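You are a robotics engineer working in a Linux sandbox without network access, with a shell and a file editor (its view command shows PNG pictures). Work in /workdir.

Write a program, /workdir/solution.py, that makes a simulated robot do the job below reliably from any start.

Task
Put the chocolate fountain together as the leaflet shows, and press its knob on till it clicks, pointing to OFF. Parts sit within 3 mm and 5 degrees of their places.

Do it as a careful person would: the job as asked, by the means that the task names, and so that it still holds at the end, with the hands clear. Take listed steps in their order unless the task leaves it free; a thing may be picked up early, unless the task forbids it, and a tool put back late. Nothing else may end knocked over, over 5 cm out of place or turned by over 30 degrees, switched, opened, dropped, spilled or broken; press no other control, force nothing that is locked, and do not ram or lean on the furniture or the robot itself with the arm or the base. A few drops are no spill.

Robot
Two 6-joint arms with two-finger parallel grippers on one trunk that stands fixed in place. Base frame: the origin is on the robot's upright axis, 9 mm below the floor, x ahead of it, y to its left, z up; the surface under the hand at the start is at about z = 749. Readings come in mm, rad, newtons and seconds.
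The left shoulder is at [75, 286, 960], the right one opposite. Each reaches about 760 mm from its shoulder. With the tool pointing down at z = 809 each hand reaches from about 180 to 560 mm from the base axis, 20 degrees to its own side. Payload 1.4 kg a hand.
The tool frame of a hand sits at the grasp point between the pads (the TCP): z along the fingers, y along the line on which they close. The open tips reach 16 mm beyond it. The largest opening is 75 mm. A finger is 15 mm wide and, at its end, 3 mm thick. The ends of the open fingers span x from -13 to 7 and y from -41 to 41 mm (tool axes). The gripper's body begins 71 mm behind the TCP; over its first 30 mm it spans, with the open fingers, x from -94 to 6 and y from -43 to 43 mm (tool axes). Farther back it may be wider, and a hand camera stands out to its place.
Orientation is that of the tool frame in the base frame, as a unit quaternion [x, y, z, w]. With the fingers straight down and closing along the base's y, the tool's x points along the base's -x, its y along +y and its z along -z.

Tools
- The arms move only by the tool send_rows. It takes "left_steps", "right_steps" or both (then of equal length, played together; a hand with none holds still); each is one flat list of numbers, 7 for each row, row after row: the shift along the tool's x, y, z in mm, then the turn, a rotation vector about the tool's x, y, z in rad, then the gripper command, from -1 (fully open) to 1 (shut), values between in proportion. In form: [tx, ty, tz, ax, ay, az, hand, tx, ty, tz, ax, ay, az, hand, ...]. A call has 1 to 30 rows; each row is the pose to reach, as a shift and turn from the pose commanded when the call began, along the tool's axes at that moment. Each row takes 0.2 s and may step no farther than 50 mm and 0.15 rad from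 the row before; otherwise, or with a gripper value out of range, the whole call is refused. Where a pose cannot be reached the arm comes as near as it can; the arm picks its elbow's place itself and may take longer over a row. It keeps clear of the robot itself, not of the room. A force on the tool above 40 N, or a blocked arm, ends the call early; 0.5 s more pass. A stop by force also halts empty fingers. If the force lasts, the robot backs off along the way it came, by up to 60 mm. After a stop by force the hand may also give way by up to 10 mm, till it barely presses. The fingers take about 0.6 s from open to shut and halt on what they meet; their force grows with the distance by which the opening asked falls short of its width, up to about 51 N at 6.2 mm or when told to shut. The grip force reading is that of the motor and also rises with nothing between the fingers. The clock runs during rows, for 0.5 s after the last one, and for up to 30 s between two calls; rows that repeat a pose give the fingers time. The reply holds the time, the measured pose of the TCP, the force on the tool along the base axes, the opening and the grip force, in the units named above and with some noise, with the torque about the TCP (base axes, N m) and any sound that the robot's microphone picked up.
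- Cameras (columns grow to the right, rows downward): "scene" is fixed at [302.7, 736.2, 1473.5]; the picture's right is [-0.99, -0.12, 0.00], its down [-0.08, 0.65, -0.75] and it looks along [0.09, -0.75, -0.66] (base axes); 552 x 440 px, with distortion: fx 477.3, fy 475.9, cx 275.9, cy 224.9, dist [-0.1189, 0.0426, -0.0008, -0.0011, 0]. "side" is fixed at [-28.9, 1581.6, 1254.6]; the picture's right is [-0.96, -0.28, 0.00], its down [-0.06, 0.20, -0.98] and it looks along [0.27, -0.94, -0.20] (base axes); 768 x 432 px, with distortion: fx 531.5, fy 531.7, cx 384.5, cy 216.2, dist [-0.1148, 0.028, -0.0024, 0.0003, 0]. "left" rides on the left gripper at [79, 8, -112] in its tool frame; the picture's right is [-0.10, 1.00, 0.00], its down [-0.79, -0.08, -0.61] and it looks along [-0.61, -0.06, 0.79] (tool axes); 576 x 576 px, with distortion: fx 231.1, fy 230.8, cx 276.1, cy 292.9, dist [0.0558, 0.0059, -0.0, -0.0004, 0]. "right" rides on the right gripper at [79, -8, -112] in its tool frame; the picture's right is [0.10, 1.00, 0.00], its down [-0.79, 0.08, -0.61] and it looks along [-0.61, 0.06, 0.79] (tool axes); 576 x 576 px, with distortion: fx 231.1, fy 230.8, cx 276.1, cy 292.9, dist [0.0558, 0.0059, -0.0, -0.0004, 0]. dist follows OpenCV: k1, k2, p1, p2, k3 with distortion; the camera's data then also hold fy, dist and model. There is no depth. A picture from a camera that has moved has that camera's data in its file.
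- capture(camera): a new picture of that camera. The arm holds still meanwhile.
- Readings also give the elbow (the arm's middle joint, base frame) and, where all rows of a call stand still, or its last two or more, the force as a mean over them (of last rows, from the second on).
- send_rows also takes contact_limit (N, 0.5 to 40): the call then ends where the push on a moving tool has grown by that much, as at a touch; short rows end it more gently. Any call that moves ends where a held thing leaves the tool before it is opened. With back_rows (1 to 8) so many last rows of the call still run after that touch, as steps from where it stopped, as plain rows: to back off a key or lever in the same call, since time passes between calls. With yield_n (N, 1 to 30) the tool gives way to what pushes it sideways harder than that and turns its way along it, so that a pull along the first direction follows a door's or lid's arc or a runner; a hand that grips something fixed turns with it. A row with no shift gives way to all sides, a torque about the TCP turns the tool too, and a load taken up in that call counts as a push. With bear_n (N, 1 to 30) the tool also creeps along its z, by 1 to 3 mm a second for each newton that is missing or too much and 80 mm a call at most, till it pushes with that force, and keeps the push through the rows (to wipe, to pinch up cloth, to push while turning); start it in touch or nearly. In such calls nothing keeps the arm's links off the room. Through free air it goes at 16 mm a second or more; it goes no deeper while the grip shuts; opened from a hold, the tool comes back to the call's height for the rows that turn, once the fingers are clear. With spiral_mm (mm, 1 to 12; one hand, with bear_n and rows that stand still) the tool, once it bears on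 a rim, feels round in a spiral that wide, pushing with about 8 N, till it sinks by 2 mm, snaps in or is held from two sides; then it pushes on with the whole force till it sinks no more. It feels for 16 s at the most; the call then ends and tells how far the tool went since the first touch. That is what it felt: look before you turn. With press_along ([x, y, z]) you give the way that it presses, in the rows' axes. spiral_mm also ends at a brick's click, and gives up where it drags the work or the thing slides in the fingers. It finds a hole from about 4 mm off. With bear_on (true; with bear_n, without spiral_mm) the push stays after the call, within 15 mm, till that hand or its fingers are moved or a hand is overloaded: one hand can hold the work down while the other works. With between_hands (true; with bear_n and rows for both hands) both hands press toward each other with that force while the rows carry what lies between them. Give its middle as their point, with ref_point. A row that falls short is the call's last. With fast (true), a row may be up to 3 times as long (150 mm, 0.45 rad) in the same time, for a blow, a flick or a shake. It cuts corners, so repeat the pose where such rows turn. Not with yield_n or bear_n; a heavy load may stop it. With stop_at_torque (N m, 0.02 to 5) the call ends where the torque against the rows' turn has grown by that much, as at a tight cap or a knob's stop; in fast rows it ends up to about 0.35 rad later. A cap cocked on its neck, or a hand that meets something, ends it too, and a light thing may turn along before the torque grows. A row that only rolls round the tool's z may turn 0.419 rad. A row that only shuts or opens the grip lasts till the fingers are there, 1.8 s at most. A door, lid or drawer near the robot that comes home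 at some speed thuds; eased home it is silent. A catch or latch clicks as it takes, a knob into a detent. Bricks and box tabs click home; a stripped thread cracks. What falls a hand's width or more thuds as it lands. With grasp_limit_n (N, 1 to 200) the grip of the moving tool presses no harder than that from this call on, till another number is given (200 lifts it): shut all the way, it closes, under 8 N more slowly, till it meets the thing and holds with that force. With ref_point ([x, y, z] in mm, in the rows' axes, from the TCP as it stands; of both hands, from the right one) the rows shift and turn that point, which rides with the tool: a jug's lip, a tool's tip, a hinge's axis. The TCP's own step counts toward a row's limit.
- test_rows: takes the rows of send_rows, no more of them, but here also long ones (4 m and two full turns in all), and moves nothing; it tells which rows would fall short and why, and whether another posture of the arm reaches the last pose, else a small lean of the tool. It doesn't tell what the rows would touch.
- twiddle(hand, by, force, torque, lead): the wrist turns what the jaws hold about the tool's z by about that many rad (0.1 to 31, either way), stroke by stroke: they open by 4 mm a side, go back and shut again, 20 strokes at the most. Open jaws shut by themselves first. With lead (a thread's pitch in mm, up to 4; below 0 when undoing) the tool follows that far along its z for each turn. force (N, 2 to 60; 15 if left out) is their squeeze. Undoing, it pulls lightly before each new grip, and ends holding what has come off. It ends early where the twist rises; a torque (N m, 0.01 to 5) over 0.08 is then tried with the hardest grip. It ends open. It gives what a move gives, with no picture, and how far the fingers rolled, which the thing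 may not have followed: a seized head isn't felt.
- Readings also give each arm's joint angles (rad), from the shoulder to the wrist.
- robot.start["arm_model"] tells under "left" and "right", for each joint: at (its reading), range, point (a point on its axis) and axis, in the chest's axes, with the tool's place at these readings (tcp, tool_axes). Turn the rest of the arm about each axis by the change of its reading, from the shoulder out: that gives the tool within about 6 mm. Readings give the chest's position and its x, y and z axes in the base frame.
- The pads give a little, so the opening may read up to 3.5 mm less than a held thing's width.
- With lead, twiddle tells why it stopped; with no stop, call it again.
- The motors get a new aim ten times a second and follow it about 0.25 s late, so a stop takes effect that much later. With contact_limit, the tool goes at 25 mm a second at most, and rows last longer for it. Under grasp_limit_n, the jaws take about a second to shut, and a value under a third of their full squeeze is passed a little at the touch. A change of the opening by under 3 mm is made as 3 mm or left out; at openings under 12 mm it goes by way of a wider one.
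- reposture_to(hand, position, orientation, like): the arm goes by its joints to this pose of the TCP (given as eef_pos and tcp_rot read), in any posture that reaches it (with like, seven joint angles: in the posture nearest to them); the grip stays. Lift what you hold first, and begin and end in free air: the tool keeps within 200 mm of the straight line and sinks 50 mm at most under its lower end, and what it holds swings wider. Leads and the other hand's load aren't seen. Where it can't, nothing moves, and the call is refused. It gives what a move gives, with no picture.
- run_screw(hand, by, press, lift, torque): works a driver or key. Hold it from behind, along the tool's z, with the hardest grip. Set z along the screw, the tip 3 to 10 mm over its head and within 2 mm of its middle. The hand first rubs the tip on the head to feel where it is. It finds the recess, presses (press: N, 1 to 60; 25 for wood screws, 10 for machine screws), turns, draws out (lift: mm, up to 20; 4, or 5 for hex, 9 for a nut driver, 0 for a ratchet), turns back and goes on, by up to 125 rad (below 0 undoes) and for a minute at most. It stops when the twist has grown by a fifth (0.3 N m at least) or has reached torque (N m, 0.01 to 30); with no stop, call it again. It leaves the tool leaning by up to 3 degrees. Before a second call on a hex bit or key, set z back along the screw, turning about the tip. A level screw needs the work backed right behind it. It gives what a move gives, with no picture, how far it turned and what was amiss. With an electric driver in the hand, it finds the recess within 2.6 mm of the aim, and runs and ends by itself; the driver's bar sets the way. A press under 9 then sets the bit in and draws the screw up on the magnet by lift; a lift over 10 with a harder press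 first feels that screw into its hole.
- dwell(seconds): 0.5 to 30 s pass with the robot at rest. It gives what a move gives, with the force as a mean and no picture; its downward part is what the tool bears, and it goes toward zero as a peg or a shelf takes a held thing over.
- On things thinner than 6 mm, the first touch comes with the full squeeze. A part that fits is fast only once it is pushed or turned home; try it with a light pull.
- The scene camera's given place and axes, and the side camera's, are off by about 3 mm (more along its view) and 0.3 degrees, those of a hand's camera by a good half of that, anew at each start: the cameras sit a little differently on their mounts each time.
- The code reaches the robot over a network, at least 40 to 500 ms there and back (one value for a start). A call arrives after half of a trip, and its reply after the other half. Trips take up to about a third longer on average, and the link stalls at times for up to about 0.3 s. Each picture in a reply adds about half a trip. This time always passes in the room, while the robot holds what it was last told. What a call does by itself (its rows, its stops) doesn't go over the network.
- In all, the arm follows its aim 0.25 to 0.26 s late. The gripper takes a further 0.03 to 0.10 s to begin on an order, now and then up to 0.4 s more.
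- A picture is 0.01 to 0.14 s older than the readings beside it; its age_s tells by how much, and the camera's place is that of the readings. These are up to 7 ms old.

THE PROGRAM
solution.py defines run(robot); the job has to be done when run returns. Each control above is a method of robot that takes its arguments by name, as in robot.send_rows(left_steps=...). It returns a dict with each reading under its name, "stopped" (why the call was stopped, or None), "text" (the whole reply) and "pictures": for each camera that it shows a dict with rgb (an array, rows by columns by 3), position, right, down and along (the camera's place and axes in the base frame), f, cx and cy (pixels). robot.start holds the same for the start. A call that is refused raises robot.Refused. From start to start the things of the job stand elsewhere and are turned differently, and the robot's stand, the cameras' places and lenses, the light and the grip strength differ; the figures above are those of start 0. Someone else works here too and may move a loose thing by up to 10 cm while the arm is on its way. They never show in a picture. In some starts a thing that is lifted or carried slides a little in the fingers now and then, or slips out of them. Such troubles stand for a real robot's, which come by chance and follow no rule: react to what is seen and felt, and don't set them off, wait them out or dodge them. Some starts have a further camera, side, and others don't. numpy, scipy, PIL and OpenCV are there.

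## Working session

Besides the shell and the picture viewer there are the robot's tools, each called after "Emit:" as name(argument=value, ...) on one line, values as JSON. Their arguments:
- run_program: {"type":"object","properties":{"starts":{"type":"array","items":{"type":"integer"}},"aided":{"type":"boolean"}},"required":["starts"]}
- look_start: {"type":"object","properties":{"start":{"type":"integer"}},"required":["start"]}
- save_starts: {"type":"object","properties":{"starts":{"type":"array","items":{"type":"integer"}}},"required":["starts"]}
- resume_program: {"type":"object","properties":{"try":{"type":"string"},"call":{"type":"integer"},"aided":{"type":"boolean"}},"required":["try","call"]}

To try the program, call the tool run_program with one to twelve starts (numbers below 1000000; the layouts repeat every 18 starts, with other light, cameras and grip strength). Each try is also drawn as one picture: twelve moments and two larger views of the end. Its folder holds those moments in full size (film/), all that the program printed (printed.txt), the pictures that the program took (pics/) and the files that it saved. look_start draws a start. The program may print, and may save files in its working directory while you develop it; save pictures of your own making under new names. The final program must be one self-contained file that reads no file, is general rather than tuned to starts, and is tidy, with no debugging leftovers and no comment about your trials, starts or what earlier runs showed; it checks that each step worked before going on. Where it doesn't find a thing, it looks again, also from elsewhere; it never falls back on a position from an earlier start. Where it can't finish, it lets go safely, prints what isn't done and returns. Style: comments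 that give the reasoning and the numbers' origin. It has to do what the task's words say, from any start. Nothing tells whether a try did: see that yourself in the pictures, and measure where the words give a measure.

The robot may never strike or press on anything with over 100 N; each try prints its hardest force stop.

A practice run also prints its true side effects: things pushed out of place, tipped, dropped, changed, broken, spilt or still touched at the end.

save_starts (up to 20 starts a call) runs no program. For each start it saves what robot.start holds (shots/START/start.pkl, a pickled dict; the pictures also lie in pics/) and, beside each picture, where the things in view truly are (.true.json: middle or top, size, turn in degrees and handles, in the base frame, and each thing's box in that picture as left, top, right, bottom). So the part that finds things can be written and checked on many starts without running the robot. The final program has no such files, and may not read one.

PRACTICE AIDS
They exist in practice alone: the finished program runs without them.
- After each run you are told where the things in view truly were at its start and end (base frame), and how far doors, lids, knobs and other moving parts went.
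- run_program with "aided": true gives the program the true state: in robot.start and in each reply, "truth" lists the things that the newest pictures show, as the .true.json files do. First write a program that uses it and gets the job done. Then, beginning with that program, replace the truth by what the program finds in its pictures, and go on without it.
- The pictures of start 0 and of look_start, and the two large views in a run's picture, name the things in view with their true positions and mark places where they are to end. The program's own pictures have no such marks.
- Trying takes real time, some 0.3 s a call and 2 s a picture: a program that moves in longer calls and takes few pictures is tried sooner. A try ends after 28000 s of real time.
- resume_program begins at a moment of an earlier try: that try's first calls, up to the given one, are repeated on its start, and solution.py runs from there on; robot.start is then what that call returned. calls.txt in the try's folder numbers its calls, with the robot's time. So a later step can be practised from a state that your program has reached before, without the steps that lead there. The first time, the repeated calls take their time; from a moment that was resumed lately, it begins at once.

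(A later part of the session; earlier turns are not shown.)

```bash
cd /workdir; grep -h -o '{"name": "fountain leaflet[^}]*}' shots/*/pics/*.true.json | sort | uniq | head -40; for i in 0 1 2 5; do grep -l leaflet shots/$i/pics/*.true.json; done
python3 -c "
import pickle,cv2,numpy as np
ims=[]
for i,c in [(0,'right'),(0,'left'),(5,'left'),(4,'right')]:
    s=pickle.load(open(f'shots/{i}/start.pkl','rb'))
    im=s['pictures'][c]['rgb'][:,:,::-1]
    im=cv2.resize(im[:400][::-1,::-1],None,fx=1.6,fy=1.6,interpolation=cv2.INTER_CUBIC)
    ims.append(im)
cv2.imwrite('tmp/a.png',np.vstack([np.hstack(ims[:2]),np.hstack(ims[2:])]))
"
```

```text
{"name": "fountain leaflet", "centre": [682.0, 489.0, 876.0], "size": [420.0, 193.0, 265.0], "yaw": -52.0, "tilt": 0, "foot_top_z": [743.0, 1008.0], "box": [118, 126, 286, 417]}
{"name": "fountain leaflet", "centre": [682.0, 489.0, 876.0], "size": [420.0, 193.0, 265.0], "yaw": -52.0, "tilt": 0, "foot_top_z": [743.0, 1008.0], "box": [267, 255, 596, 532]}
{"name": "fountain leaflet", "centre": [682.0, 489.0, 876.0], "size": [420.0, 193.0, 265.0], "yaw": -52.0, "tilt": 0, "foot_top_z": [743.0, 1008.0], "box": [293, 54, 464, 234]}
{"name": "fountain leaflet", "centre": [682.0, 489.0, 876.0], "size": [420.0, 193.0, 265.0], "yaw": -52.0, "tilt": 0, "foot_top_z": [743.0, 1008.0], "box": [555, 398, 585, 440]}
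```

View /workdir/tmp/a.png

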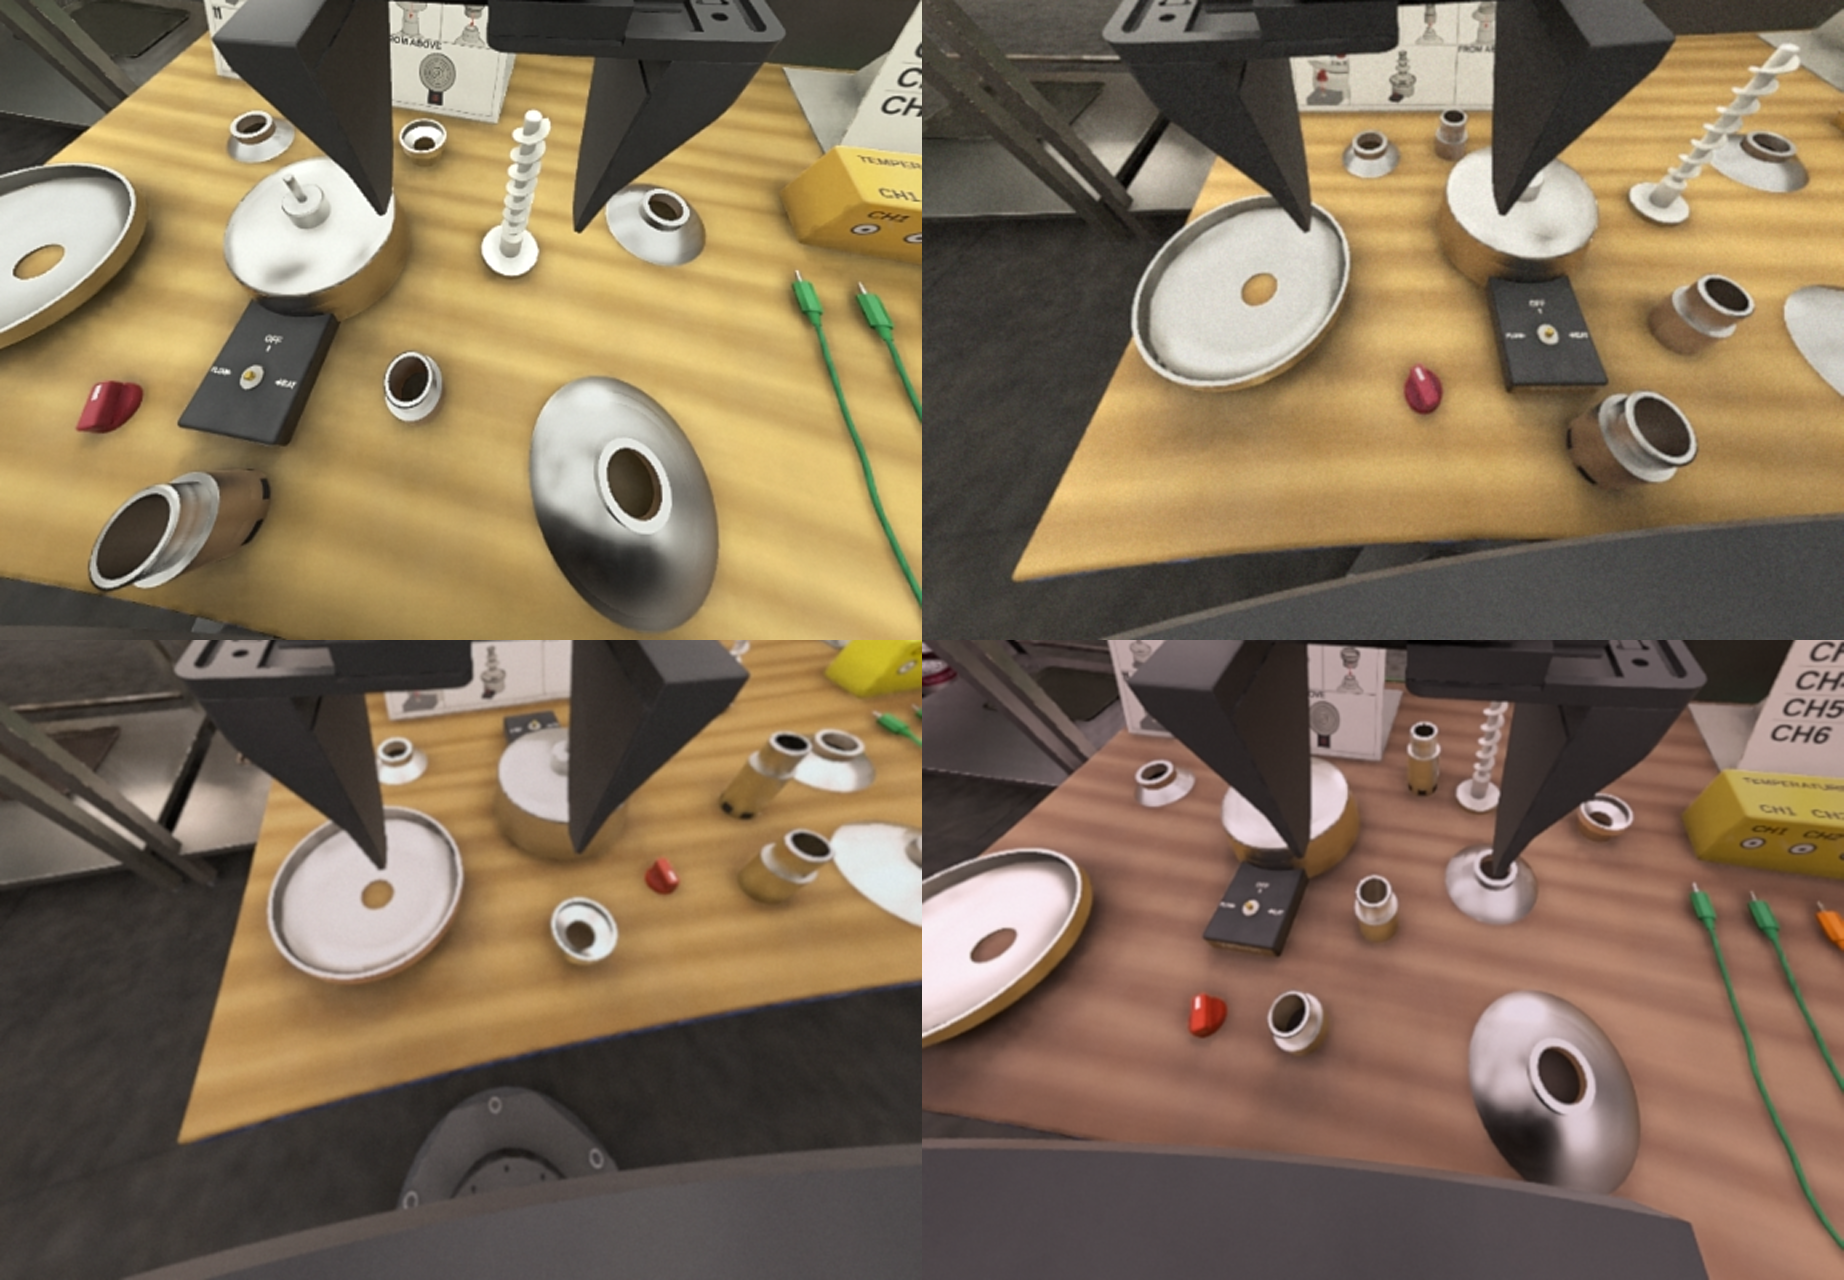

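```bash
cd /workdir; mkdir -p dev; cat > dev/base0.py <<'E'
import numpy as np, cv2, pickle, time
from scipy.spatial.transform import Rotation as Rot
def rv(v): return Rot.from_rotvec(v).as_matrix()
def lg(R): return Rot.from_matrix(R).as_rotvec()
DOWN=np.diag([-1.,1,-1])
def ori(yaw,pitch,roll=0):
    return rv([0,0,np.radians(yaw)])@rv([0,-np.radians(pitch),0])@DOWN@rv([0,0,np.radians(roll)])
LOG=[]
class Arm:
    def __init__(s,robot,side):
        s.r=robot; s.side=side; s.last=robot.start
        s.p=np.array(s.last[side+'_eef_pos']); s.R=Rot.from_quat(s.last[side+'_tcp_rot']).as_matrix(); s.g=-1
    def read(s):
        return np.array(s.last[s.side+'_eef_pos']),Rot.from_quat(s.last[s.side+'_tcp_rot']).as_matrix()
    def go(s,p=None,R=None,g=None,step=30,hold=1,quiet=False,**kw):
        p=s.p if p is None else np.array(p,float); R=s.R if R is None else R
        if g is not None: s.g=g
        d=s.R.T@(p-s.p); w=lg(s.R.T@R)
        n=int(max(1,np.ceil(np.linalg.norm(d)/step),np.ceil(np.linalg.norm(w)/0.12)))
        rows=[list(d*k/n)+list(w*k/n)+[s.g] for k in list(range(1,n+1))+[n]*hold]
        s.last=s.r.send_rows(**{s.side+'_steps':[float(x) for r in rows for x in r]},**kw)
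        s.p=p; s.R=R
        a,b=s.read()
        LOG.append(('go',s.side,p,R,s.last))
        if not quiet: print(s.side,'cmd',p.round(1),'err',(a-p).round(1),np.degrees(lg(b@R.T)).round(1),'F',s.last[s.side+'_wrist_force'],'gap',s.last[s.side+'_finger_gap'],'t',s.last['clock'],s.last['stopped'])
        return s.last
def cap(robot,c):
    r=robot.capture(camera=c); LOG.append(('cap',c,r)); return r
def save(): pickle.dump(LOG,open('log.pkl','wb'))
E
cat dev/base0.py > solution.py; cat >> solution.py <<'E'
def run(robot):
    print([a for a in dir(robot) if not a.startswith('_')])
    L=Arm(robot,'left');Rr=Arm(robot,'right')
    r=L.go([300,250,1020]); print(r['text'],r.keys(),r['pictures'].keys())
    r=Rr.go([400,-150,1050],ori(10,60)); 
    r=cap(robot,'right'); print(r['text'],r.keys())
    for p in ([560,-60,1000],[600,-130,1000],[600,-30,1000],[600,70,1000],[600,70,930],[600,-30,930],[600,-130,930]):
        Rr.go(p,ori(0,60)); cap(robot,'right')
    cap(robot,'scene')
    print(robot.test_rows(right_steps=[0,0,100,0,0,0,-1,0,0,400,0,0,0,-1]))
    save()
E
python3 - <<'E'
import pickle,numpy as np,cv2
s=pickle.load(open('/workdir/shots/0/start.pkl','rb'));p=s['pictures']['scene']
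K=np.array([[p['f'],0,p['cx']],[0,p['fy'],p['cy']],[0,0,1]])
for uv in [(132,295),(203,165)]:
    x=cv2.undistortPoints(np.array([[uv]],float),K,p['dist'])[0,0]
    d=p['right']*x[0]+p['down']*x[1]+p['along']
    print(p['position']+d*(749-p['position'][2])/d[2])
E
```

```text
[662.6625844  160.41194489 749.        ]
[ 629.79563691 -307.36334979  749.        ]
```

```bash
cd /workdir; sed -i 's/for p in (\[560.*/for p in ([560,-60,1000],[640,-190,1000],[640,-60,1000],[640,70,1000],[620,70,910],[620,-60,910],[620,-190,910]):/' solution.py; tail -8 solution.py
```

```text
    r=L.go([300,250,1020]); print(r['text'],r.keys(),r['pictures'].keys())
    r=Rr.go([400,-150,1050],ori(10,60)); 
    r=cap(robot,'right'); print(r['text'],r.keys())
    for p in ([560,-60,1000],[640,-190,1000],[640,-60,1000],[640,70,1000],[620,70,910],[620,-60,910],[620,-190,910]):
        Rr.go(p,ori(0,60)); cap(robot,'right')
    cap(robot,'scene')
    print(robot.test_rows(right_steps=[0,0,100,0,0,0,-1,0,0,400,0,0,0,-1]))
    save()
```

Emit:
run_program(starts=[0], aided=true)

```text
start 0: the program ran to its end; ended at 21 s after 19 calls; force stops 0; side effects: none; picture: runs/003_start0/film.png
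truly, at the start (base frame, mm): fountain base middle [359.0, -74.0, 814.0], turned -95.0 degrees; fountain basin middle [361.0, 191.0, 769.0], turned -26.0 degrees; long column tube middle [202.0, -81.0, 799.0], turned -100.0 degrees; large fountain tier middle [242.0, -351.0, 767.0], turned -88.0 degrees; medium column tube middle [278.0, -194.0, 787.0], turned -151.0 degrees; medium fountain tier middle [470.0, -423.0, 765.0], turned 55.0 degrees; short column tube middle [540.0, -43.0, 779.0], turned -142.0 degrees; small fountain tier middle [541.0, 68.0, 763.0], turned -15.0 degrees; fountain crown middle [540.0, -148.0, 767.0], turned 36.0 degrees; fountain auger middle [414.0, -263.0, 855.0], turned -59.0 degrees; fountain knob middle [253.0, 42.0, 761.0], turned -71.0 degrees; drying peg middle [414.0, -263.0, 767.0], turned -59.0 degrees; green plug middle [399.0, -544.0, 757.0], turned -95.0 degrees; green lead middle [259.0, -557.0, 752.0]; green plug middle [394.0, -596.0, 757.0], turned -95.0 degrees
truly, at the end (base frame, mm): fountain base middle [359.0, -74.0, 814.0], turned -95.0 degrees; fountain basin middle [361.0, 191.0, 769.0], turned -26.0 degrees; long column tube middle [202.0, -81.0, 799.0], turned -100.0 degrees; large fountain tier middle [242.0, -351.0, 767.0], turned -88.0 degrees; medium column tube middle [278.0, -194.0, 787.0], turned -151.0 degrees; medium fountain tier middle [470.0, -423.0, 765.0], turned 55.0 degrees; short column tube middle [540.0, -43.0, 779.0], turned -142.0 degrees; small fountain tier middle [541.0, 68.0, 763.0], turned -15.0 degrees; fountain crown middle [540.0, -148.0, 767.0], turned 36.0 degrees; fountain auger middle [414.0, -263.0, 855.0], turned -59.0 degrees; fountain knob middle [253.0, 42.0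, 761.0], turned -71.0 degrees; fountain leaflet middle [723.0, -39.0, 882.0], turned -97.0 degrees; drying peg middle [414.0, -263.0, 767.0], turned -59.0 degrees; orange half middle [920.0, -305.0, 913.0], turned -82.0 degrees; orange half middle [928.0, -215.0, 913.0], turned 85.0 degrees; orange half middle [910.0, -395.0, 913.0], turned 4.0 degrees
truly, parts that move: date tag printer roll cover turns from 0 (shut) to 100 (open) degrees: -0 at the start, -0 to -0 on the way, -0 at the end; date tag printer friday key slides from 0 (shut) to 4 (open) mm: -0 at the start, -0 to -0 on the way, -0 at the end; date tag printer saturday key slides from 0 (shut) to 4 (open) mm: -0 at the start, -0 to -0 on the way, -0 at the end
uld fall short': 'row 2 (row 2: the arm is stretched; short by 215.0 mm and 0.0 rad; no clear posture reaches the last pose from here)', 'truth': [{'name': 'fountain base', 'centre': [359.0, -74.0, 814.0], 'size': [160.0, 240.0, 129.0], 'yaw': -95.0, 'tilt': 0, 'foot_top_z': [749.0, 878.0]}, {'name': 'fountain basin', 'centre': [361.0, 191.0, 769.0], 'size': [186.0, 186.0, 40.0], 'yaw': -26.0, 'tilt': 0, 'foot_top_z': [749.0, 789.0]}, {'name': 'long column tube', 'centre': [202.0, -81.0, 799.0], 'size': [42.0, 42.0, 100.0], 'yaw': -100.0, 'tilt': 0, 'foot_top_z': [749.0, 849.0]}, {'name': 'large fountain tier', 'centre': [242.0, -351.0, 767.0], 'size': [132.0, 132.0, 36.0], 'yaw': -88.0, 'tilt': 0, 'foot_top_z': [749.0, 785.0]}, {'name': 'medium column tube', 'centre': [278.0, -194.0, 787.0], 'size': [42.0, 42.0, 76.0], 'yaw': -151.0, 'tilt': 0, 'foot_top_z': [749.0, 825.0]}, {'name': 'medium fountain tier', 'centre': [470.0, -423.0, 765.0], 'size': [106.0, 106.0, 32.0], 'yaw': 55.0, 'tilt': 0, 'foot_top_z': [749.0, 781.0]}, {'name': 'short column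 tube', 'centre': [540.0, -43.0, 779.0], 'size': [42.0, 42.0, 60.0], 'yaw': -142.0, 'tilt': 0, 'foot_top_z': [749.0, 809.0]}, {'name': 'small fountain tier', 'centre': [541.0, 68.0, 763.0], 'size': [80.0, 80.0, 28.0], 'yaw': -15.0, 'tilt': 0, 'foot_top_z': [749.0, 777.0]}, {'name': 'fountain crown', 'centre': [540.0, -148.0, 767.0], 'size': [56.0, 56.0, 36.0], 'yaw': 36.0, 'tilt': 0, 'foot_top_z': [749.0, 785.0]}, {'name': 'fountain auger', 'centre': [414.0, -263.0, 855.0], 'size': [24.0, 23.0, 192.0], 'yaw': -59.0, 'tilt': 0, 'foot_top_z': [759.0, 951.0]}, {'name': 'fountain knob', 'centre': [253.0, 42.0, 761.0], 'size': [32.0, 32.0, 24.0], 'yaw': -71.0, 'tilt': 0, 'foot_top_z': [749.0, 773.0]}, {'name': 'fountain leaflet', 'centre': [723.0, -39.0, 882.0], 'size': [420.0, 193.0, 265.0], 'yaw': -97.0, 'tilt': 0, 'foot_top_z': [749.0, 1015.0]}, {'name': 'drying peg', 'centre': [414.0, -263.0, 767.0], 'size': [60.0, 60.0, 36.0], 'yaw': -59.0, 'tilt': 0, 'foot_top_z': [749.0, 785.0]}, {'name': 'orange half', 'centre': [920.0, -305.0, 913.0], 'size': [76.0, 76.0, 38.0], 'yaw': -82.0, 'tilt': 0, 'foot_top_z': [894.0, 932.0]}, {'name': 'orange half', 'centre': [928.0, -215.0, 913.0], 'size': [76.0, 76.0, 38.0], 'yaw': 85.0, 'tilt': 0, 'foot_top_z': [894.0, 932.0]}, {'name': 'orange half', 'centre': [910.0, -395.0, 913.0], 'size': [76.0, 76.0, 38.0], 'yaw': 4.0, 'tilt': 0, 'foot_top_z': [894.0, 932.0]}], 'pictures': {}}
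```

```bash
cd /workdir; ls runs/003_start0 runs/003_start0/*/; cut -c1-700 runs/003_start0/printed.txt; cat runs/003_start0/calls.txt | cut -c1-200
```

```text
runs/003_start0:
calls.txt
film
film.png
log.pkl
pics
printed.txt
solution.py

runs/003_start0/film/:
00_0s.png
01_0s.png
02_5s.png
03_5s.png
04_10s.png
05_10s.png
06_16s.png
07_16s.png
08_21s.png
09_21s.png
10_21s.png
11_21s.png

runs/003_start0/pics/:
000_left.json
000_left.png
000_right.json
000_right.png
000_scene.json
000_scene.png
000_side.json
000_side.png
003_right.json
003_right.png
006_right.json
006_right.png
008_right.json
008_right.png
011_right.json
011_right.png
013_right.json
013_right.png
016_right.json
016_right.png
018_right.json
018_right.png
020_right.json
020_right.png
021_scene.json
021_scene.png
['Refused', 'start']
left cmd [ 300.  250. 1020.] err [ 3.9  0.9 -2.1] [0.7 0.3 0.9] F [3.7, -1.6, 0.0] gap 75.0 t 2.2 None
clock: 2.2
left_eef_pos: [303.9, 250.9, 1017.9]
left_tcp_rot: [-0.001, 1.0, 0.007, 0.003]
left_wrist_force: [3.7, -1.6, 0.0]
left_moment: [0.1, -0.09, 0.06]
left_finger_gap: 75.0
left_finger_force: 0.1
left_joint angles: [0.178, 0.08, 0.0, 1.59, 1.466, 1.587, 0.178]
left_elbow: [101.1, 293.0, 1223.0]
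right_eef_pos: [315.7, -234.7, 1003.2]
right_tcp_rot: [-0.003, 1.0, 0.006, -0.002]
right_wrist_force: [0.0, -0.7, 0.3]
right_moment: [-0.03, -0.02, 0.0]
right_finger_gap: 75.0
right_finger_force: 0.1
right_joint angles: [0.208, 0.136, 0.0, 1.588, 1.419, 1.559, 0.202]
right_elbow: [114.9, -288.1, 1222.2]
left joints allow a turn about the tool's z of: [2.269, -1.92]
chest position: [-0.1, 0.0, 960.0]
chest axes: [[1.0, 0.0, 0.0], [0.0, 1.0, 0.0], [0.0, 0.0, 1.0]] dict_keys(['stopped', 'text', 'clock', 'left_eef_pos', 'left_tcp_rot', 'left_wrist_force', 'left_moment', 'left_finger_gap', 'left_finger_force', 'left_joint angles', 'left_elbow', 'right_eef_pos', 'right_tcp_rot', 'right_wrist_force', 'right_moment', 'right_finger_gap', 'right_finger_force', 'right_joint angles', 'right_elbow', "left joints allow a turn about the tool's z of", 'chest position', 'chest axes', 'truth', 'pictures']) dict_keys([])
right cmd [ 400. -150. 1050.] err [-0.6  1.9 -3.2] [0.2 1.6 0.3] F [4.6, 2.1, 3.8] gap 75.0 t 5.0 None
taken dict_keys(['stopped', 'text', 'taken', 'truth', 'pictures'])
right cmd [ 560.  -60. 1000.] err [ 0.4 -0.2  6.2] [ 0.4 -0.7  0.9] F [-6.6, -7.3, -3.2] gap 75.0 t 7.5 None
right cmd [ 640. -190. 1000.] err [-4.1 -4.5  2.9] [ 0.1 -0.  -1. ] F [-9.9, -2.6, -2.4] gap 75.0 t 9.9 None
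right cmd [ 640.  -60. 1000.] err [-3.3  0.   6.8] [ 0.4 -0.9  1.3] F [-12.4, -6.4, -3.3] gap 75.0 t 12.2 None
right cmd [ 640.   70. 1000.] err [  3.7 -48.6  13.4] [ 1.7 -2.3  1.6] F [-5.6, -3.8, -0.9] gap 75.0 t 13.8 None
right cmd [620.  70. 910.] err [ -1.8 -60.8 -17.3] [-1.6  2.4  0.7] F [9.4, 5.6, -1.1] gap 75.0 t 15.9 None
right cmd [620. -60. 910.] err [ -0.1 -60.6 -15.3] [-0.7  1.7 -1.1] F [9.3, 4.1, -1.4] gap 75.0 t 18.1 None
right cmd [ 620. -190.  910.] err [ -1.1 -59.6 -13.6] [-0.1  1.8 -1.1] F [8.7, 1.2, -1.9] gap 75.0 t 20.3 None
{'stopped': None, 'text': 'right hand would fall short: row 2 (row 2: the arm is stretched; short by 215.0 mm and 0.0 rad; no clear posture reaches the last pose from here)', 'right hand would fall short': 'row 2 (row 2: the arm is stretched; short by 215.0 mm and 0.0 rad; no clear posture reaches the last pose from here)', 'truth': [{'name': 'fountain base', 'centre': [359.0, -74.0, 814.0], 'size': [160.0, 240.0, 129.0], 'yaw': -95.0, 'tilt': 0, 'foot_top_z': [749.0, 878.0]}, {'name': 'fountain basin', 'centre': [361.0, 191.0, 769.0], 'size': [186.0, 186.0, 40.0], 'yaw': -26.0, 'tilt': 0, 'foot_top_z': [749.0, 789.0]}, {'name': 'long column tube', 'centre': [202.0, -81.0, 799.0], 'size': [4
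1 2.2 s send_rows
2 5.0 s send_rows
3 5.1 s capture
4 7.5 s send_rows
5 7.7 s capture
6 9.9 s send_rows
7 10.2 s capture
8 12.2 s send_rows
9 12.4 s capture
10 13.8 s send_rows
11 14.0 s capture
12 15.9 s send_rows
13 16.1 s capture
14 18.1 s send_rows
15 18.3 s capture
16 20.3 s send_rows
17 20.5 s capture
18 20.8 s capture
19 21.1 s test_rows
```

View /workdir/runs/003_start0/film.png

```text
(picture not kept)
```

```bash
cd /workdir; python3 -c "
import pickle,cv2,numpy as np
L=pickle.load(open('runs/003_start0/log.pkl','rb'))
for e in L:
    if e[0]=='go' and abs(e[2][1]-70)<1: print([l for l in e[4]['text'].split('\n') if not l.startswith('left') and not l.startswith('chest')])
ims=[]
for n in ['008','011','013','016']:
    im=cv2.imread(f'runs/003_start0/pics/{n}_right.png')
    im=cv2.resize(im[:400][::-1,::-1],None,fx=1.7,fy=1.7,interpolation=cv2.INTER_CUBIC)
    ims.append(im)
cv2.imwrite('tmp/a.png',np.vstack([np.hstack(ims[:2]),np.hstack(ims[2:])]))
"
```

```text
['clock: 13.8', 'right_eef_pos: [643.7, 21.4, 1013.4]', 'right_tcp_rot: [-0.005, 0.856, 0.02, 0.517]', 'right_wrist_force: [-5.6, -3.8, -0.9]', 'right_moment: [0.04, -0.1, 0.13]', 'right_finger_gap: 75.0', 'right_finger_force: 0.0', 'right_joint angles: [0.602, 1.11, 0.0, 0.333, 0.681, 2.059, 0.314]', 'right_elbow: [270.8, -155.2, 1077.9]', 'right hand out of reach, approached as far as the arm can: row 3 (row 3: the arm is stretched; short by 4.0 mm and 0.0 rad)', "right joints allow a turn about the tool's z of: [0.175, 0.0]"]
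['clock: 15.9', 'right_eef_pos: [618.2, 9.2, 892.7]', 'right_tcp_rot: [-0.012, 0.876, -0.009, 0.482]', 'right_wrist_force: [9.4, 5.6, -1.1]', 'right_moment: [-0.06, 0.11, 0.13]', 'right_finger_gap: 75.0', 'right_finger_force: 0.0', 'right_joint angles: [0.614, 0.946, 0.0, 1.065, 0.22, 2.084, 0.332]', 'right_elbow: [251.0, -164.9, 1114.0]', "right joints allow a turn about the tool's z of: [1.745, -2.443]"]
```

View /workdir/tmp/a.png

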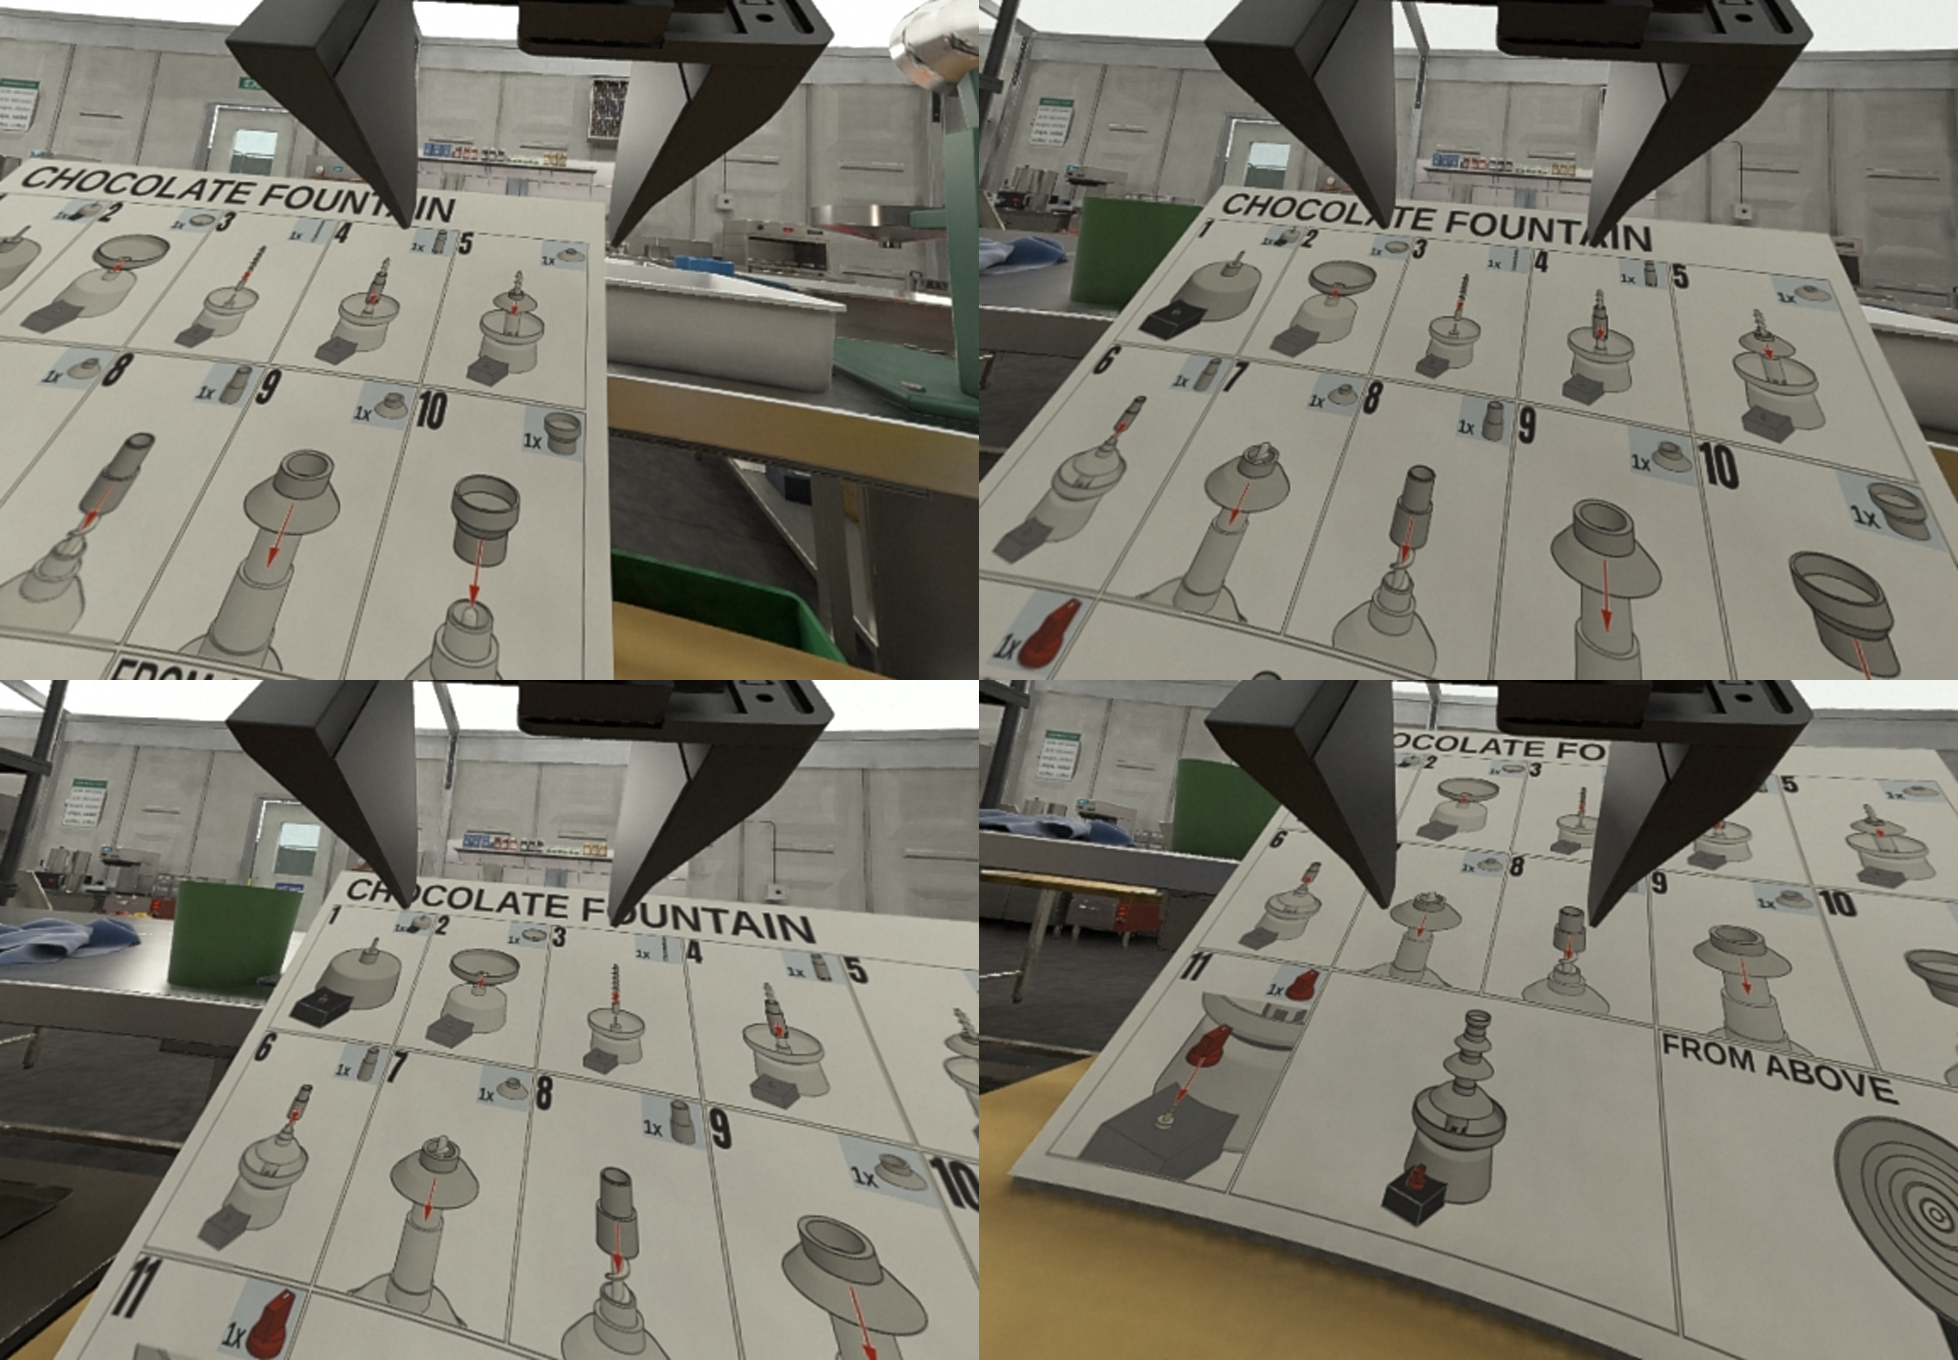

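```bash
cd /workdir
cat > tmp/k.py <<'E'
import pickle,numpy as np
np.set_printoptions(precision=3,suppress=True,linewidth=150)
for i in [0,1,6,7]:
  s=pickle.load(open(f'shots/{i}/start.pkl','rb'))
  for side in ['left','right']:
    m=s['arm_model'][side];P=np.array(m['point']);A=np.array(m['axis']);q=m['at'];T=np.array(m['tool_axes']);t=np.array(m['tcp'])
    n=A[1];rad=np.cross(n,[0,0,1])
    # wrist point
    M=np.stack([A[5],-A[6]],1);x=np.linalg.lstsq(M,P[6]-P[5],rcond=None)[0];W=P[5]+x[0]*A[5];W2=P[6]+x[1]*A[6]
    pl=lambda v:np.array([v@rad,v[2],v@n])
    u=pl(P[3]-P[1]);f=pl(P[4]-P[3]);w=pl(W-P[4])
    print(side,pl(P[1]-P[0]),'up',np.hypot(*u[:2]).round(2),(np.arctan2(u[0],u[1])-q[1]).round(4),'fore',np.hypot(*f[:2]).round(2),(np.arctan2(f[0],f[1])-q[1]-q[3]).round(4),'w',np.hypot(*w[:2]).round(2),((np.arctan2(w[0],w[1])-q[1]-q[3]-q[4]+np.pi)%(2*np.pi)-np.pi).round(4),(W-P[4])@A[5],w[2].round(2),'gap',np.linalg.norm(W-W2).round(2),'tool',T@(W-t), s['chest position'])
E
python3 tmp/k.py
```

```text
left [20.022 40.9    0.019] up 264.02 0.0001 fore 252.19 -0.2399 w 73.99 0.0001 0.0005393262768627505 0.04 gap 0.04 tool [ -43.973   -0.014 -166.309] [-0.1, 0.0, 960.0]
right [20.045 40.9    0.056] up 264.02 -0.0002 fore 252.26 -0.2401 w 74.04 -0.0006 -0.05204754807772143 -0.06 gap 0.05 tool [ -44.079   -0.04  -166.247] [-0.1, 0.0, 960.0]
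left [20.027 40.9   -0.073] up 263.96 0.0 fore 252.22 -0.2401 w 73.92 0.0 0.00905276499777734 -0.07 gap 0.0 tool [ -44.024   -0.021 -166.317] [0.0, 0.0, 959.9]
right [19.963 40.9    0.018] up 264.01 0.0002 fore 252.29 -0.2401 w 73.99 0.0004 0.033274342270924975 -0.03 gap 0.04 tool [ -43.938   -0.043 -166.33 ] [0.0, 0.0, 959.9]
left [20.033 40.9   -0.02 ] up 263.96 0.0 fore 252.25 -0.2403 w 73.98 -0.0003 0.031783024830163126 0.01 gap 0.01 tool [ -44.045   -0.043 -166.364] [0.1, 0.1, 960.1]
right [20.001 40.9    0.056] up 263.95 0.0001 fore 252.21 -0.2404 w 74.0 -0.0001 -0.004153841014653687 -0.09 gap 0.01 tool [ -43.989   -0.003 -166.307] [0.1, 0.1, 960.1]
left [19.99  40.9   -0.028] up 264.02 -0.0001 fore 252.23 -0.2402 w 74.03 -0.0013 0.08839216977818815 -0.02 gap 0.05 tool [ -44.103    0.05  -166.326] [-0.1, -0.0, 960.1]
right [19.957 40.9    0.021] up 263.98 0.0001 fore 252.22 -0.2402 w 74.01 -0.0009 -0.06055060081281957 -0.06 gap 0.01 tool [ -44.072    0.084 -166.25 ] [-0.1, -0.0, 960.1]
```

```bash
cd /workdir; cat > dev/base0.py <<'E'
import numpy as np, cv2, pickle, time
from scipy.spatial.transform import Rotation as Rot
np.set_printoptions(precision=3,suppress=True,linewidth=170)
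def rv(v): return Rot.from_rotvec(v).as_matrix()
def lg(R): return Rot.from_matrix(R).as_rotvec()
def rx(a): c,s=np.cos(a),np.sin(a); return np.array([[1,0,0],[0,c,-s],[0,s,c]])
def ry(a): c,s=np.cos(a),np.sin(a); return np.array([[c,0,s],[0,1,0],[-s,0,c]])
def rz(a): c,s=np.cos(a),np.sin(a); return np.array([[c,-s,0],[s,c,0],[0,0,1]])
D=np.radians
def ori(yaw,pitch,roll=0): return rz(D(yaw))@ry(np.pi-D(pitch))@rz(D(roll))
ROOT={'left':np.array([60.,300,960]),'right':np.array([60.,-300,960])}
LO=np.array([-2.5,-1.536,0.035,-1.536,-1.536,-2.059]);HI=np.array([2.5,2.059,3.054,1.536,1.536,2.059])
def canon(side,j):
    s=-1 if side=='left' else 1
    return np.array([s*j[0],j[1],j[3],j[4],s*(j[5]-np.pi/2),s*j[6]])
def fk(side,q):
    a=q[1];b=a+q[2]-0.2402;c=a+q[2]+q[3]
    r=20+264*np.sin(a)+252.24*np.sin(b)+74*np.sin(c);z=264*np.cos(a)+252.24*np.cos(b)+74*np.cos(c)
    R=rz(q[0])@ry(c)@rx(q[4])@rz(q[5])
    return ROOT[side]+[r*np.cos(q[0]),r*np.sin(q[0]),z]+R@[44,0,166.3],R
def ik(side,p,R):
    W=p-R@[44,0,166.3]-ROOT[side]
    y=np.arctan2(W[1],W[0]);M=rz(-y)@R
    c=np.arctan2(M[0,2],M[2,2]);c=(c+np.pi/2)%(2*np.pi)-np.pi/2
    a5=-np.arcsin(np.clip(M[1,2],-1,1));a6=np.arctan2(M[1,0],M[1,1])
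    r=np.hypot(W[0],W[1])-20-74*np.sin(c);z=W[2]-74*np.cos(c)
    k=(r*r+z*z-264**2-252.24**2)/(2*264*252.24)
    if abs(k)>1: return None
    e=np.arccos(k);a=np.arctan2(r,z)-np.arctan2(252.24*np.sin(e),264+252.24*k)
    return np.array([y,a,e+0.2402,c-a-e-0.2402,a5,a6])
def okq(q,m=0.03): return q is not None and (q>LO+m).all() and (q<HI-m).all() and q[2]>0.45
LOG=[]
class Arm:
    def __init__(s,robot,side):
        s.r=robot; s.side=side; s.last=robot.start
        s.p=np.array(s.last[side+'_eef_pos']); s.R=Rot.from_quat(s.last[side+'_tcp_rot']).as_matrix(); s.g=-1
    def read(s):
        return np.array(s.last[s.side+'_eef_pos']),Rot.from_quat(s.last[s.side+'_tcp_rot']).as_matrix()
    def q(s): return canon(s.side,s.last[s.side+'_joint angles'])
    def send(s,poses,quiet=False,**kw):
        for i in range(0,len(poses),30):
            ch=poses[i:i+30]
            rows=[list(s.R.T@(p-s.p))+list(lg(s.R.T@R))+[s.g] for p,R in ch]
            s.last=s.r.send_rows(**{s.side+'_steps':[float(x) for r in rows for x in r]},**kw)
            s.p,s.R=ch[-1]
            LOG.append(('go',s.side,s.p,s.R,s.last,ch,kw))
            a,b=s.read()
            extra=[l for l in s.last['text'].split('\n') if not l.startswith(('left_','right_','chest','clock')) and 'joints allow' not in l]
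            if not quiet or extra: print(s.side,'cmd',s.p.round(1),'err',(a-s.p).round(1),np.degrees(lg(b@s.R.T)).round(1),'F',s.last[s.side+'_wrist_force'],'gap',s.last[s.side+'_finger_gap'],s.last[s.side+'_finger_force'],'t',s.last['clock'],s.last['stopped'],extra)
        return s.last
    def go(s,p=None,R=None,g=None,step=30,hold=1,**kw):
        p=s.p if p is None else np.array(p,float); R=s.R if R is None else R
        if g is not None: s.g=g
        d=p-s.p; w=lg(s.R.T@R)
        n=int(max(1,np.ceil(np.linalg.norm(d)/step),np.ceil(np.linalg.norm(w)/0.12)))
        poses=[(s.p+d*k/n,s.R@rv(w*k/n)) for k in list(range(1,n+1))+[n]*hold]
        for a,b in poses:
            if not okq(ik(s.side,a,b),0.0): print('UNREACH',s.side,p,a,ik(s.side,a,b)); return None
        return s.send(poses,**kw)
    def goq(s,q,hold=1,**kw):
        q0=ik(s.side,s.p,s.R);n=1
        while True:
            poses=[fk(s.side,q0+(q-q0)*k/n) for k in range(n+1)]
            if all(np.linalg.norm(a[0]-b[0])<35 and np.linalg.norm(lg(a[1].T@b[1]))<0.12 for a,b in zip(poses,poses[1:])):break
            n+=1
        return s.send(poses[1:]+poses[-1:]*hold,**kw)
def cap(robot,c):
    r=robot.capture(camera=c); LOG.append(('cap',c,r)); return r
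def save(): pickle.dump(LOG,open('log.pkl','wb'))
def az(side,p): return np.degrees(np.arctan2(p[1]-ROOT[side][1],p[0]-ROOT[side][0]))
def truth(r): return {t['name']:t for t in r['truth']}
E
python3 - <<'E'
import sys;sys.path.insert(0,'/workdir/dev')
from base0 import *
L=pickle.load(open('/workdir/runs/003_start0/log.pkl','rb'))
for e in L:
    if e[0]=='go':
        s=e[1];r=e[4];q=canon(s,r[s+'_joint angles']);p,R=fk(s,q)
        print(p-r[s+'_eef_pos'],lg(R.T@Rot.from_quat(r[s+'_tcp_rot']).as_matrix()),ik(s,p,R)-q, None if ik(s,e[2],e[3]) is None else ik(s,e[2],e[3])-q)
# reach table
for pitch in [0,15,30,40,45,50,55,60,70,80,90]:
    o=[]
    for z in [760,790,830,930,1000,1050,1100,1150,1200]:
        rs=[r for r in range(100,800,5) if okq(ik('left',np.array([60.+r,300,z]),ori(0,pitch)),0.05)]
        o.append(f"{z}:{min(rs)}-{max(rs)}" if rs else f"{z}:-")
    print(pitch,*o)
E
```

```text
[0.14  0.019 0.06 ] [ 0.001  0.002 -0.002] [-0.  0. -0.  0. -0.  0.] [-0.001 -0.018  0.011  0.002  0.012  0.013]
[0.102 0.296 0.166] [-0.     0.001  0.001] [ 0.  0.  0. -0.  0. -0.] [ 0.001 -0.017  0.018 -0.027  0.013 -0.01 ]
[-0.041  0.372  0.42 ] [0.001 0.001 0.001] [-0.  0.  0. -0. -0. -0.] [ 0.004  0.015 -0.006  0.012  0.017  0.014]
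[ 0.015 -0.502  0.211] [-0.001 -0.001  0.001] [ 0.  0. -0. -0.  0.  0.] [ 0.004  0.02  -0.017 -0.005 -0.013 -0.007]
[-0.417  0.434 -0.031] [-0.    -0.001 -0.001] [ 0. -0.  0. -0.  0.  0.] [ 0.001  0.038 -0.052  0.036  0.019  0.013]
[ 0.271 -0.243 -0.273] [-0.     0.001  0.001] [-0.  0. -0.  0. -0. -0.] None
[ 0.065 -0.293  0.202] [-0.001  0.001 -0.001] [-0.  0. -0.  0. -0. -0.] [ 0.087  0.217 -0.461  0.231  0.08   0.068]
[-0.125  0.088  0.06 ] [-0.002 -0.    -0.   ] [-0.  0. -0. -0. -0. -0.] [ 0.107  0.062 -0.153  0.079  0.073  0.051]
[-0.016 -0.019  0.269] [-0.     0.001  0.002] [-0. -0.  0.  0. -0. -0.] [ 0.126  0.008 -0.05   0.02   0.092  0.055]
0 760:100-485 790:100-480 830:100-475 930:100-425 1000:120-330 1050:- 1100:- 1150:- 1200:-
15 760:130-550 790:105-545 830:100-540 930:100-505 1000:100-460 1050:145-395 1100:- 1150:- 1200:-
30 760:195-610 790:180-610 830:100-605 930:100-570 1000:100-535 1050:100-500 1100:145-455 1150:265-330 1200:-
40 760:240-650 790:230-650 830:195-645 930:100-620 1000:100-585 1050:100-555 1100:100-510 1150:150-455 1200:280-335
45 760:260-670 790:255-670 830:230-665 930:100-640 1000:100-610 1050:100-580 1100:100-540 1150:125-490 1200:195-420
50 760:275-685 790:275-685 830:255-685 930:130-660 1000:100-635 1050:100-605 1100:100-570 1150:100-520 1200:150-455
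55 760:290-700 790:290-700 830:280-700 930:150-680 1000:115-655 1050:115-630 1100:115-595 1150:115-550 1200:120-495
60 760:325-715 790:305-715 830:300-715 930:175-700 1000:125-675 1050:125-655 1100:125-620 1150:125-580 1200:125-530
70 760:425-735 790:395-740 830:330-740 930:260-735 1000:180-715 1050:145-695 1100:145-670 1150:145-635 1200:145-590
80 760:515-745 790:495-755 830:455-760 930:330-755 1000:220-745 1050:190-730 1100:160-710 1150:160-680 1200:160-645
90 760:595-745 790:580-755 830:560-765 930:420-770 1000:315-765 1050:225-755 1100:195-735 1150:170-715 1200:170-685
```

```bash
cd /workdir; cat dev/base0.py > solution.py; cat >> solution.py <<'E'
def look(robot,A,t,dist,pitch,ang=15,roll=0,yaw=None):
    t=np.array(t,float)
    R=ori(az(A.side,t) if yaw is None else yaw,pitch,roll)
    p=t-R@(np.array([79,0,-112])+dist*np.array([-np.sin(D(ang)),0,np.cos(D(ang))]))
    if A.go(p,R,hold=2) is not None: cap(robot,A.side)
def run(robot):
    L=Arm(robot,'left');Rr=Arm(robot,'right')
    Rr.go([300,-420,1010])
    look(robot,L,[399,-77,865],180,30)
    look(robot,L,[399,-77,865],175,65)
    look(robot,L,[399,-77,865],300,40)
    look(robot,L,[279,-67,795],250,10)
    look(robot,L,[279,-67,795],160,10)
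    look(robot,L,[253,42,765],250,0)
    look(robot,L,[253,42,765],150,0,ang=5)
    look(robot,L,[253,42,765],170,40)
    look(robot,L,[253,42,765],300,10)
    look(robot,L,[361,191,765],300,0)
    look(robot,L,[361,191,765],200,0,ang=5)
    look(robot,L,[361,191,765],220,45)
    look(robot,L,[541,68,765],300,40)
    look(robot,L,[541,68,765],170,45)
    look(robot,L,[541,68,765],350,30)
    look(robot,Rr,[242,-351,770],200,0)
    look(robot,Rr,[278,-194,800],180,0)
    look(robot,Rr,[202,-81,820],260,10)
    look(robot,Rr,[202,-81,820],190,35)
    look(robot,Rr,[242,-351,770],300,0)
    look(robot,Rr,[470,-423,770],300,30)
    look(robot,Rr,[470,-423,770],175,45)
    Rr.go([400,-420,1100],ori(0,50))
    # each other's hands
    L.go([420,150,1100],ori(-20,60))
    look(robot,Rr,[340,180,1120],330,75,yaw=75)
    cap(robot,'scene');cap(robot,'side')
    L.go(g=1,hold=3);cap(robot,'left');cap(robot,'right')
    r=robot.reposture_to(hand='left',position=[420,200,1100],orientation=list(Rot.from_matrix(ori(-20,60)).as_quat()));print(r['text'])
    save()
    print('\n'*3000)
E
```

```text
(no output)
```

Emit:
run_program(starts=[0])

```text
start 0: the program ran to its end; ended at 69 s after 55 calls; force stops 0; side effects: none; picture: runs/004_start0/film.png
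truly, at the start (base frame, mm): fountain base middle [359.0, -74.0, 814.0], turned -95.0 degrees; fountain basin middle [361.0, 191.0, 769.0], turned -26.0 degrees; long column tube middle [202.0, -81.0, 799.0], turned -100.0 degrees; large fountain tier middle [242.0, -351.0, 767.0], turned -88.0 degrees; medium column tube middle [278.0, -194.0, 787.0], turned -151.0 degrees; medium fountain tier middle [470.0, -423.0, 765.0], turned 55.0 degrees; short column tube middle [540.0, -43.0, 779.0], turned -142.0 degrees; small fountain tier middle [541.0, 68.0, 763.0], turned -15.0 degrees; fountain crown middle [540.0, -148.0, 767.0], turned 36.0 degrees; fountain auger middle [414.0, -263.0, 855.0], turned -59.0 degrees; fountain knob middle [253.0, 42.0, 761.0], turned -71.0 degrees; drying peg middle [414.0, -263.0, 767.0], turned -59.0 degrees; green plug middle [399.0, -544.0, 757.0], turned -95.0 degrees; green lead middle [259.0, -557.0, 752.0]; green plug middle [394.0, -596.0, 757.0], turned -95.0 degrees
truly, at the end (base frame, mm): fountain base middle [359.0, -74.0, 814.0], turned -95.0 degrees; fountain basin middle [361.0, 191.0, 769.0], turned -26.0 degrees; long column tube middle [202.0, -81.0, 799.0], turned -100.0 degrees; large fountain tier middle [242.0, -351.0, 767.0], turned -88.0 degrees; medium column tube middle [278.0, -194.0, 787.0], turned -151.0 degrees; medium fountain tier middle [470.0, -423.0, 765.0], turned 55.0 degrees; short column tube middle [540.0, -43.0, 779.0], turned -142.0 degrees; small fountain tier middle [541.0, 68.0, 763.0], turned -15.0 degrees; fountain crown middle [540.0, -148.0, 767.0], turned 36.0 degrees; fountain auger middle [414.0, -263.0, 855.0], turned -59.0 degrees; fountain knob middle [253.0, 42.0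, 761.0], turned -71.0 degrees
```

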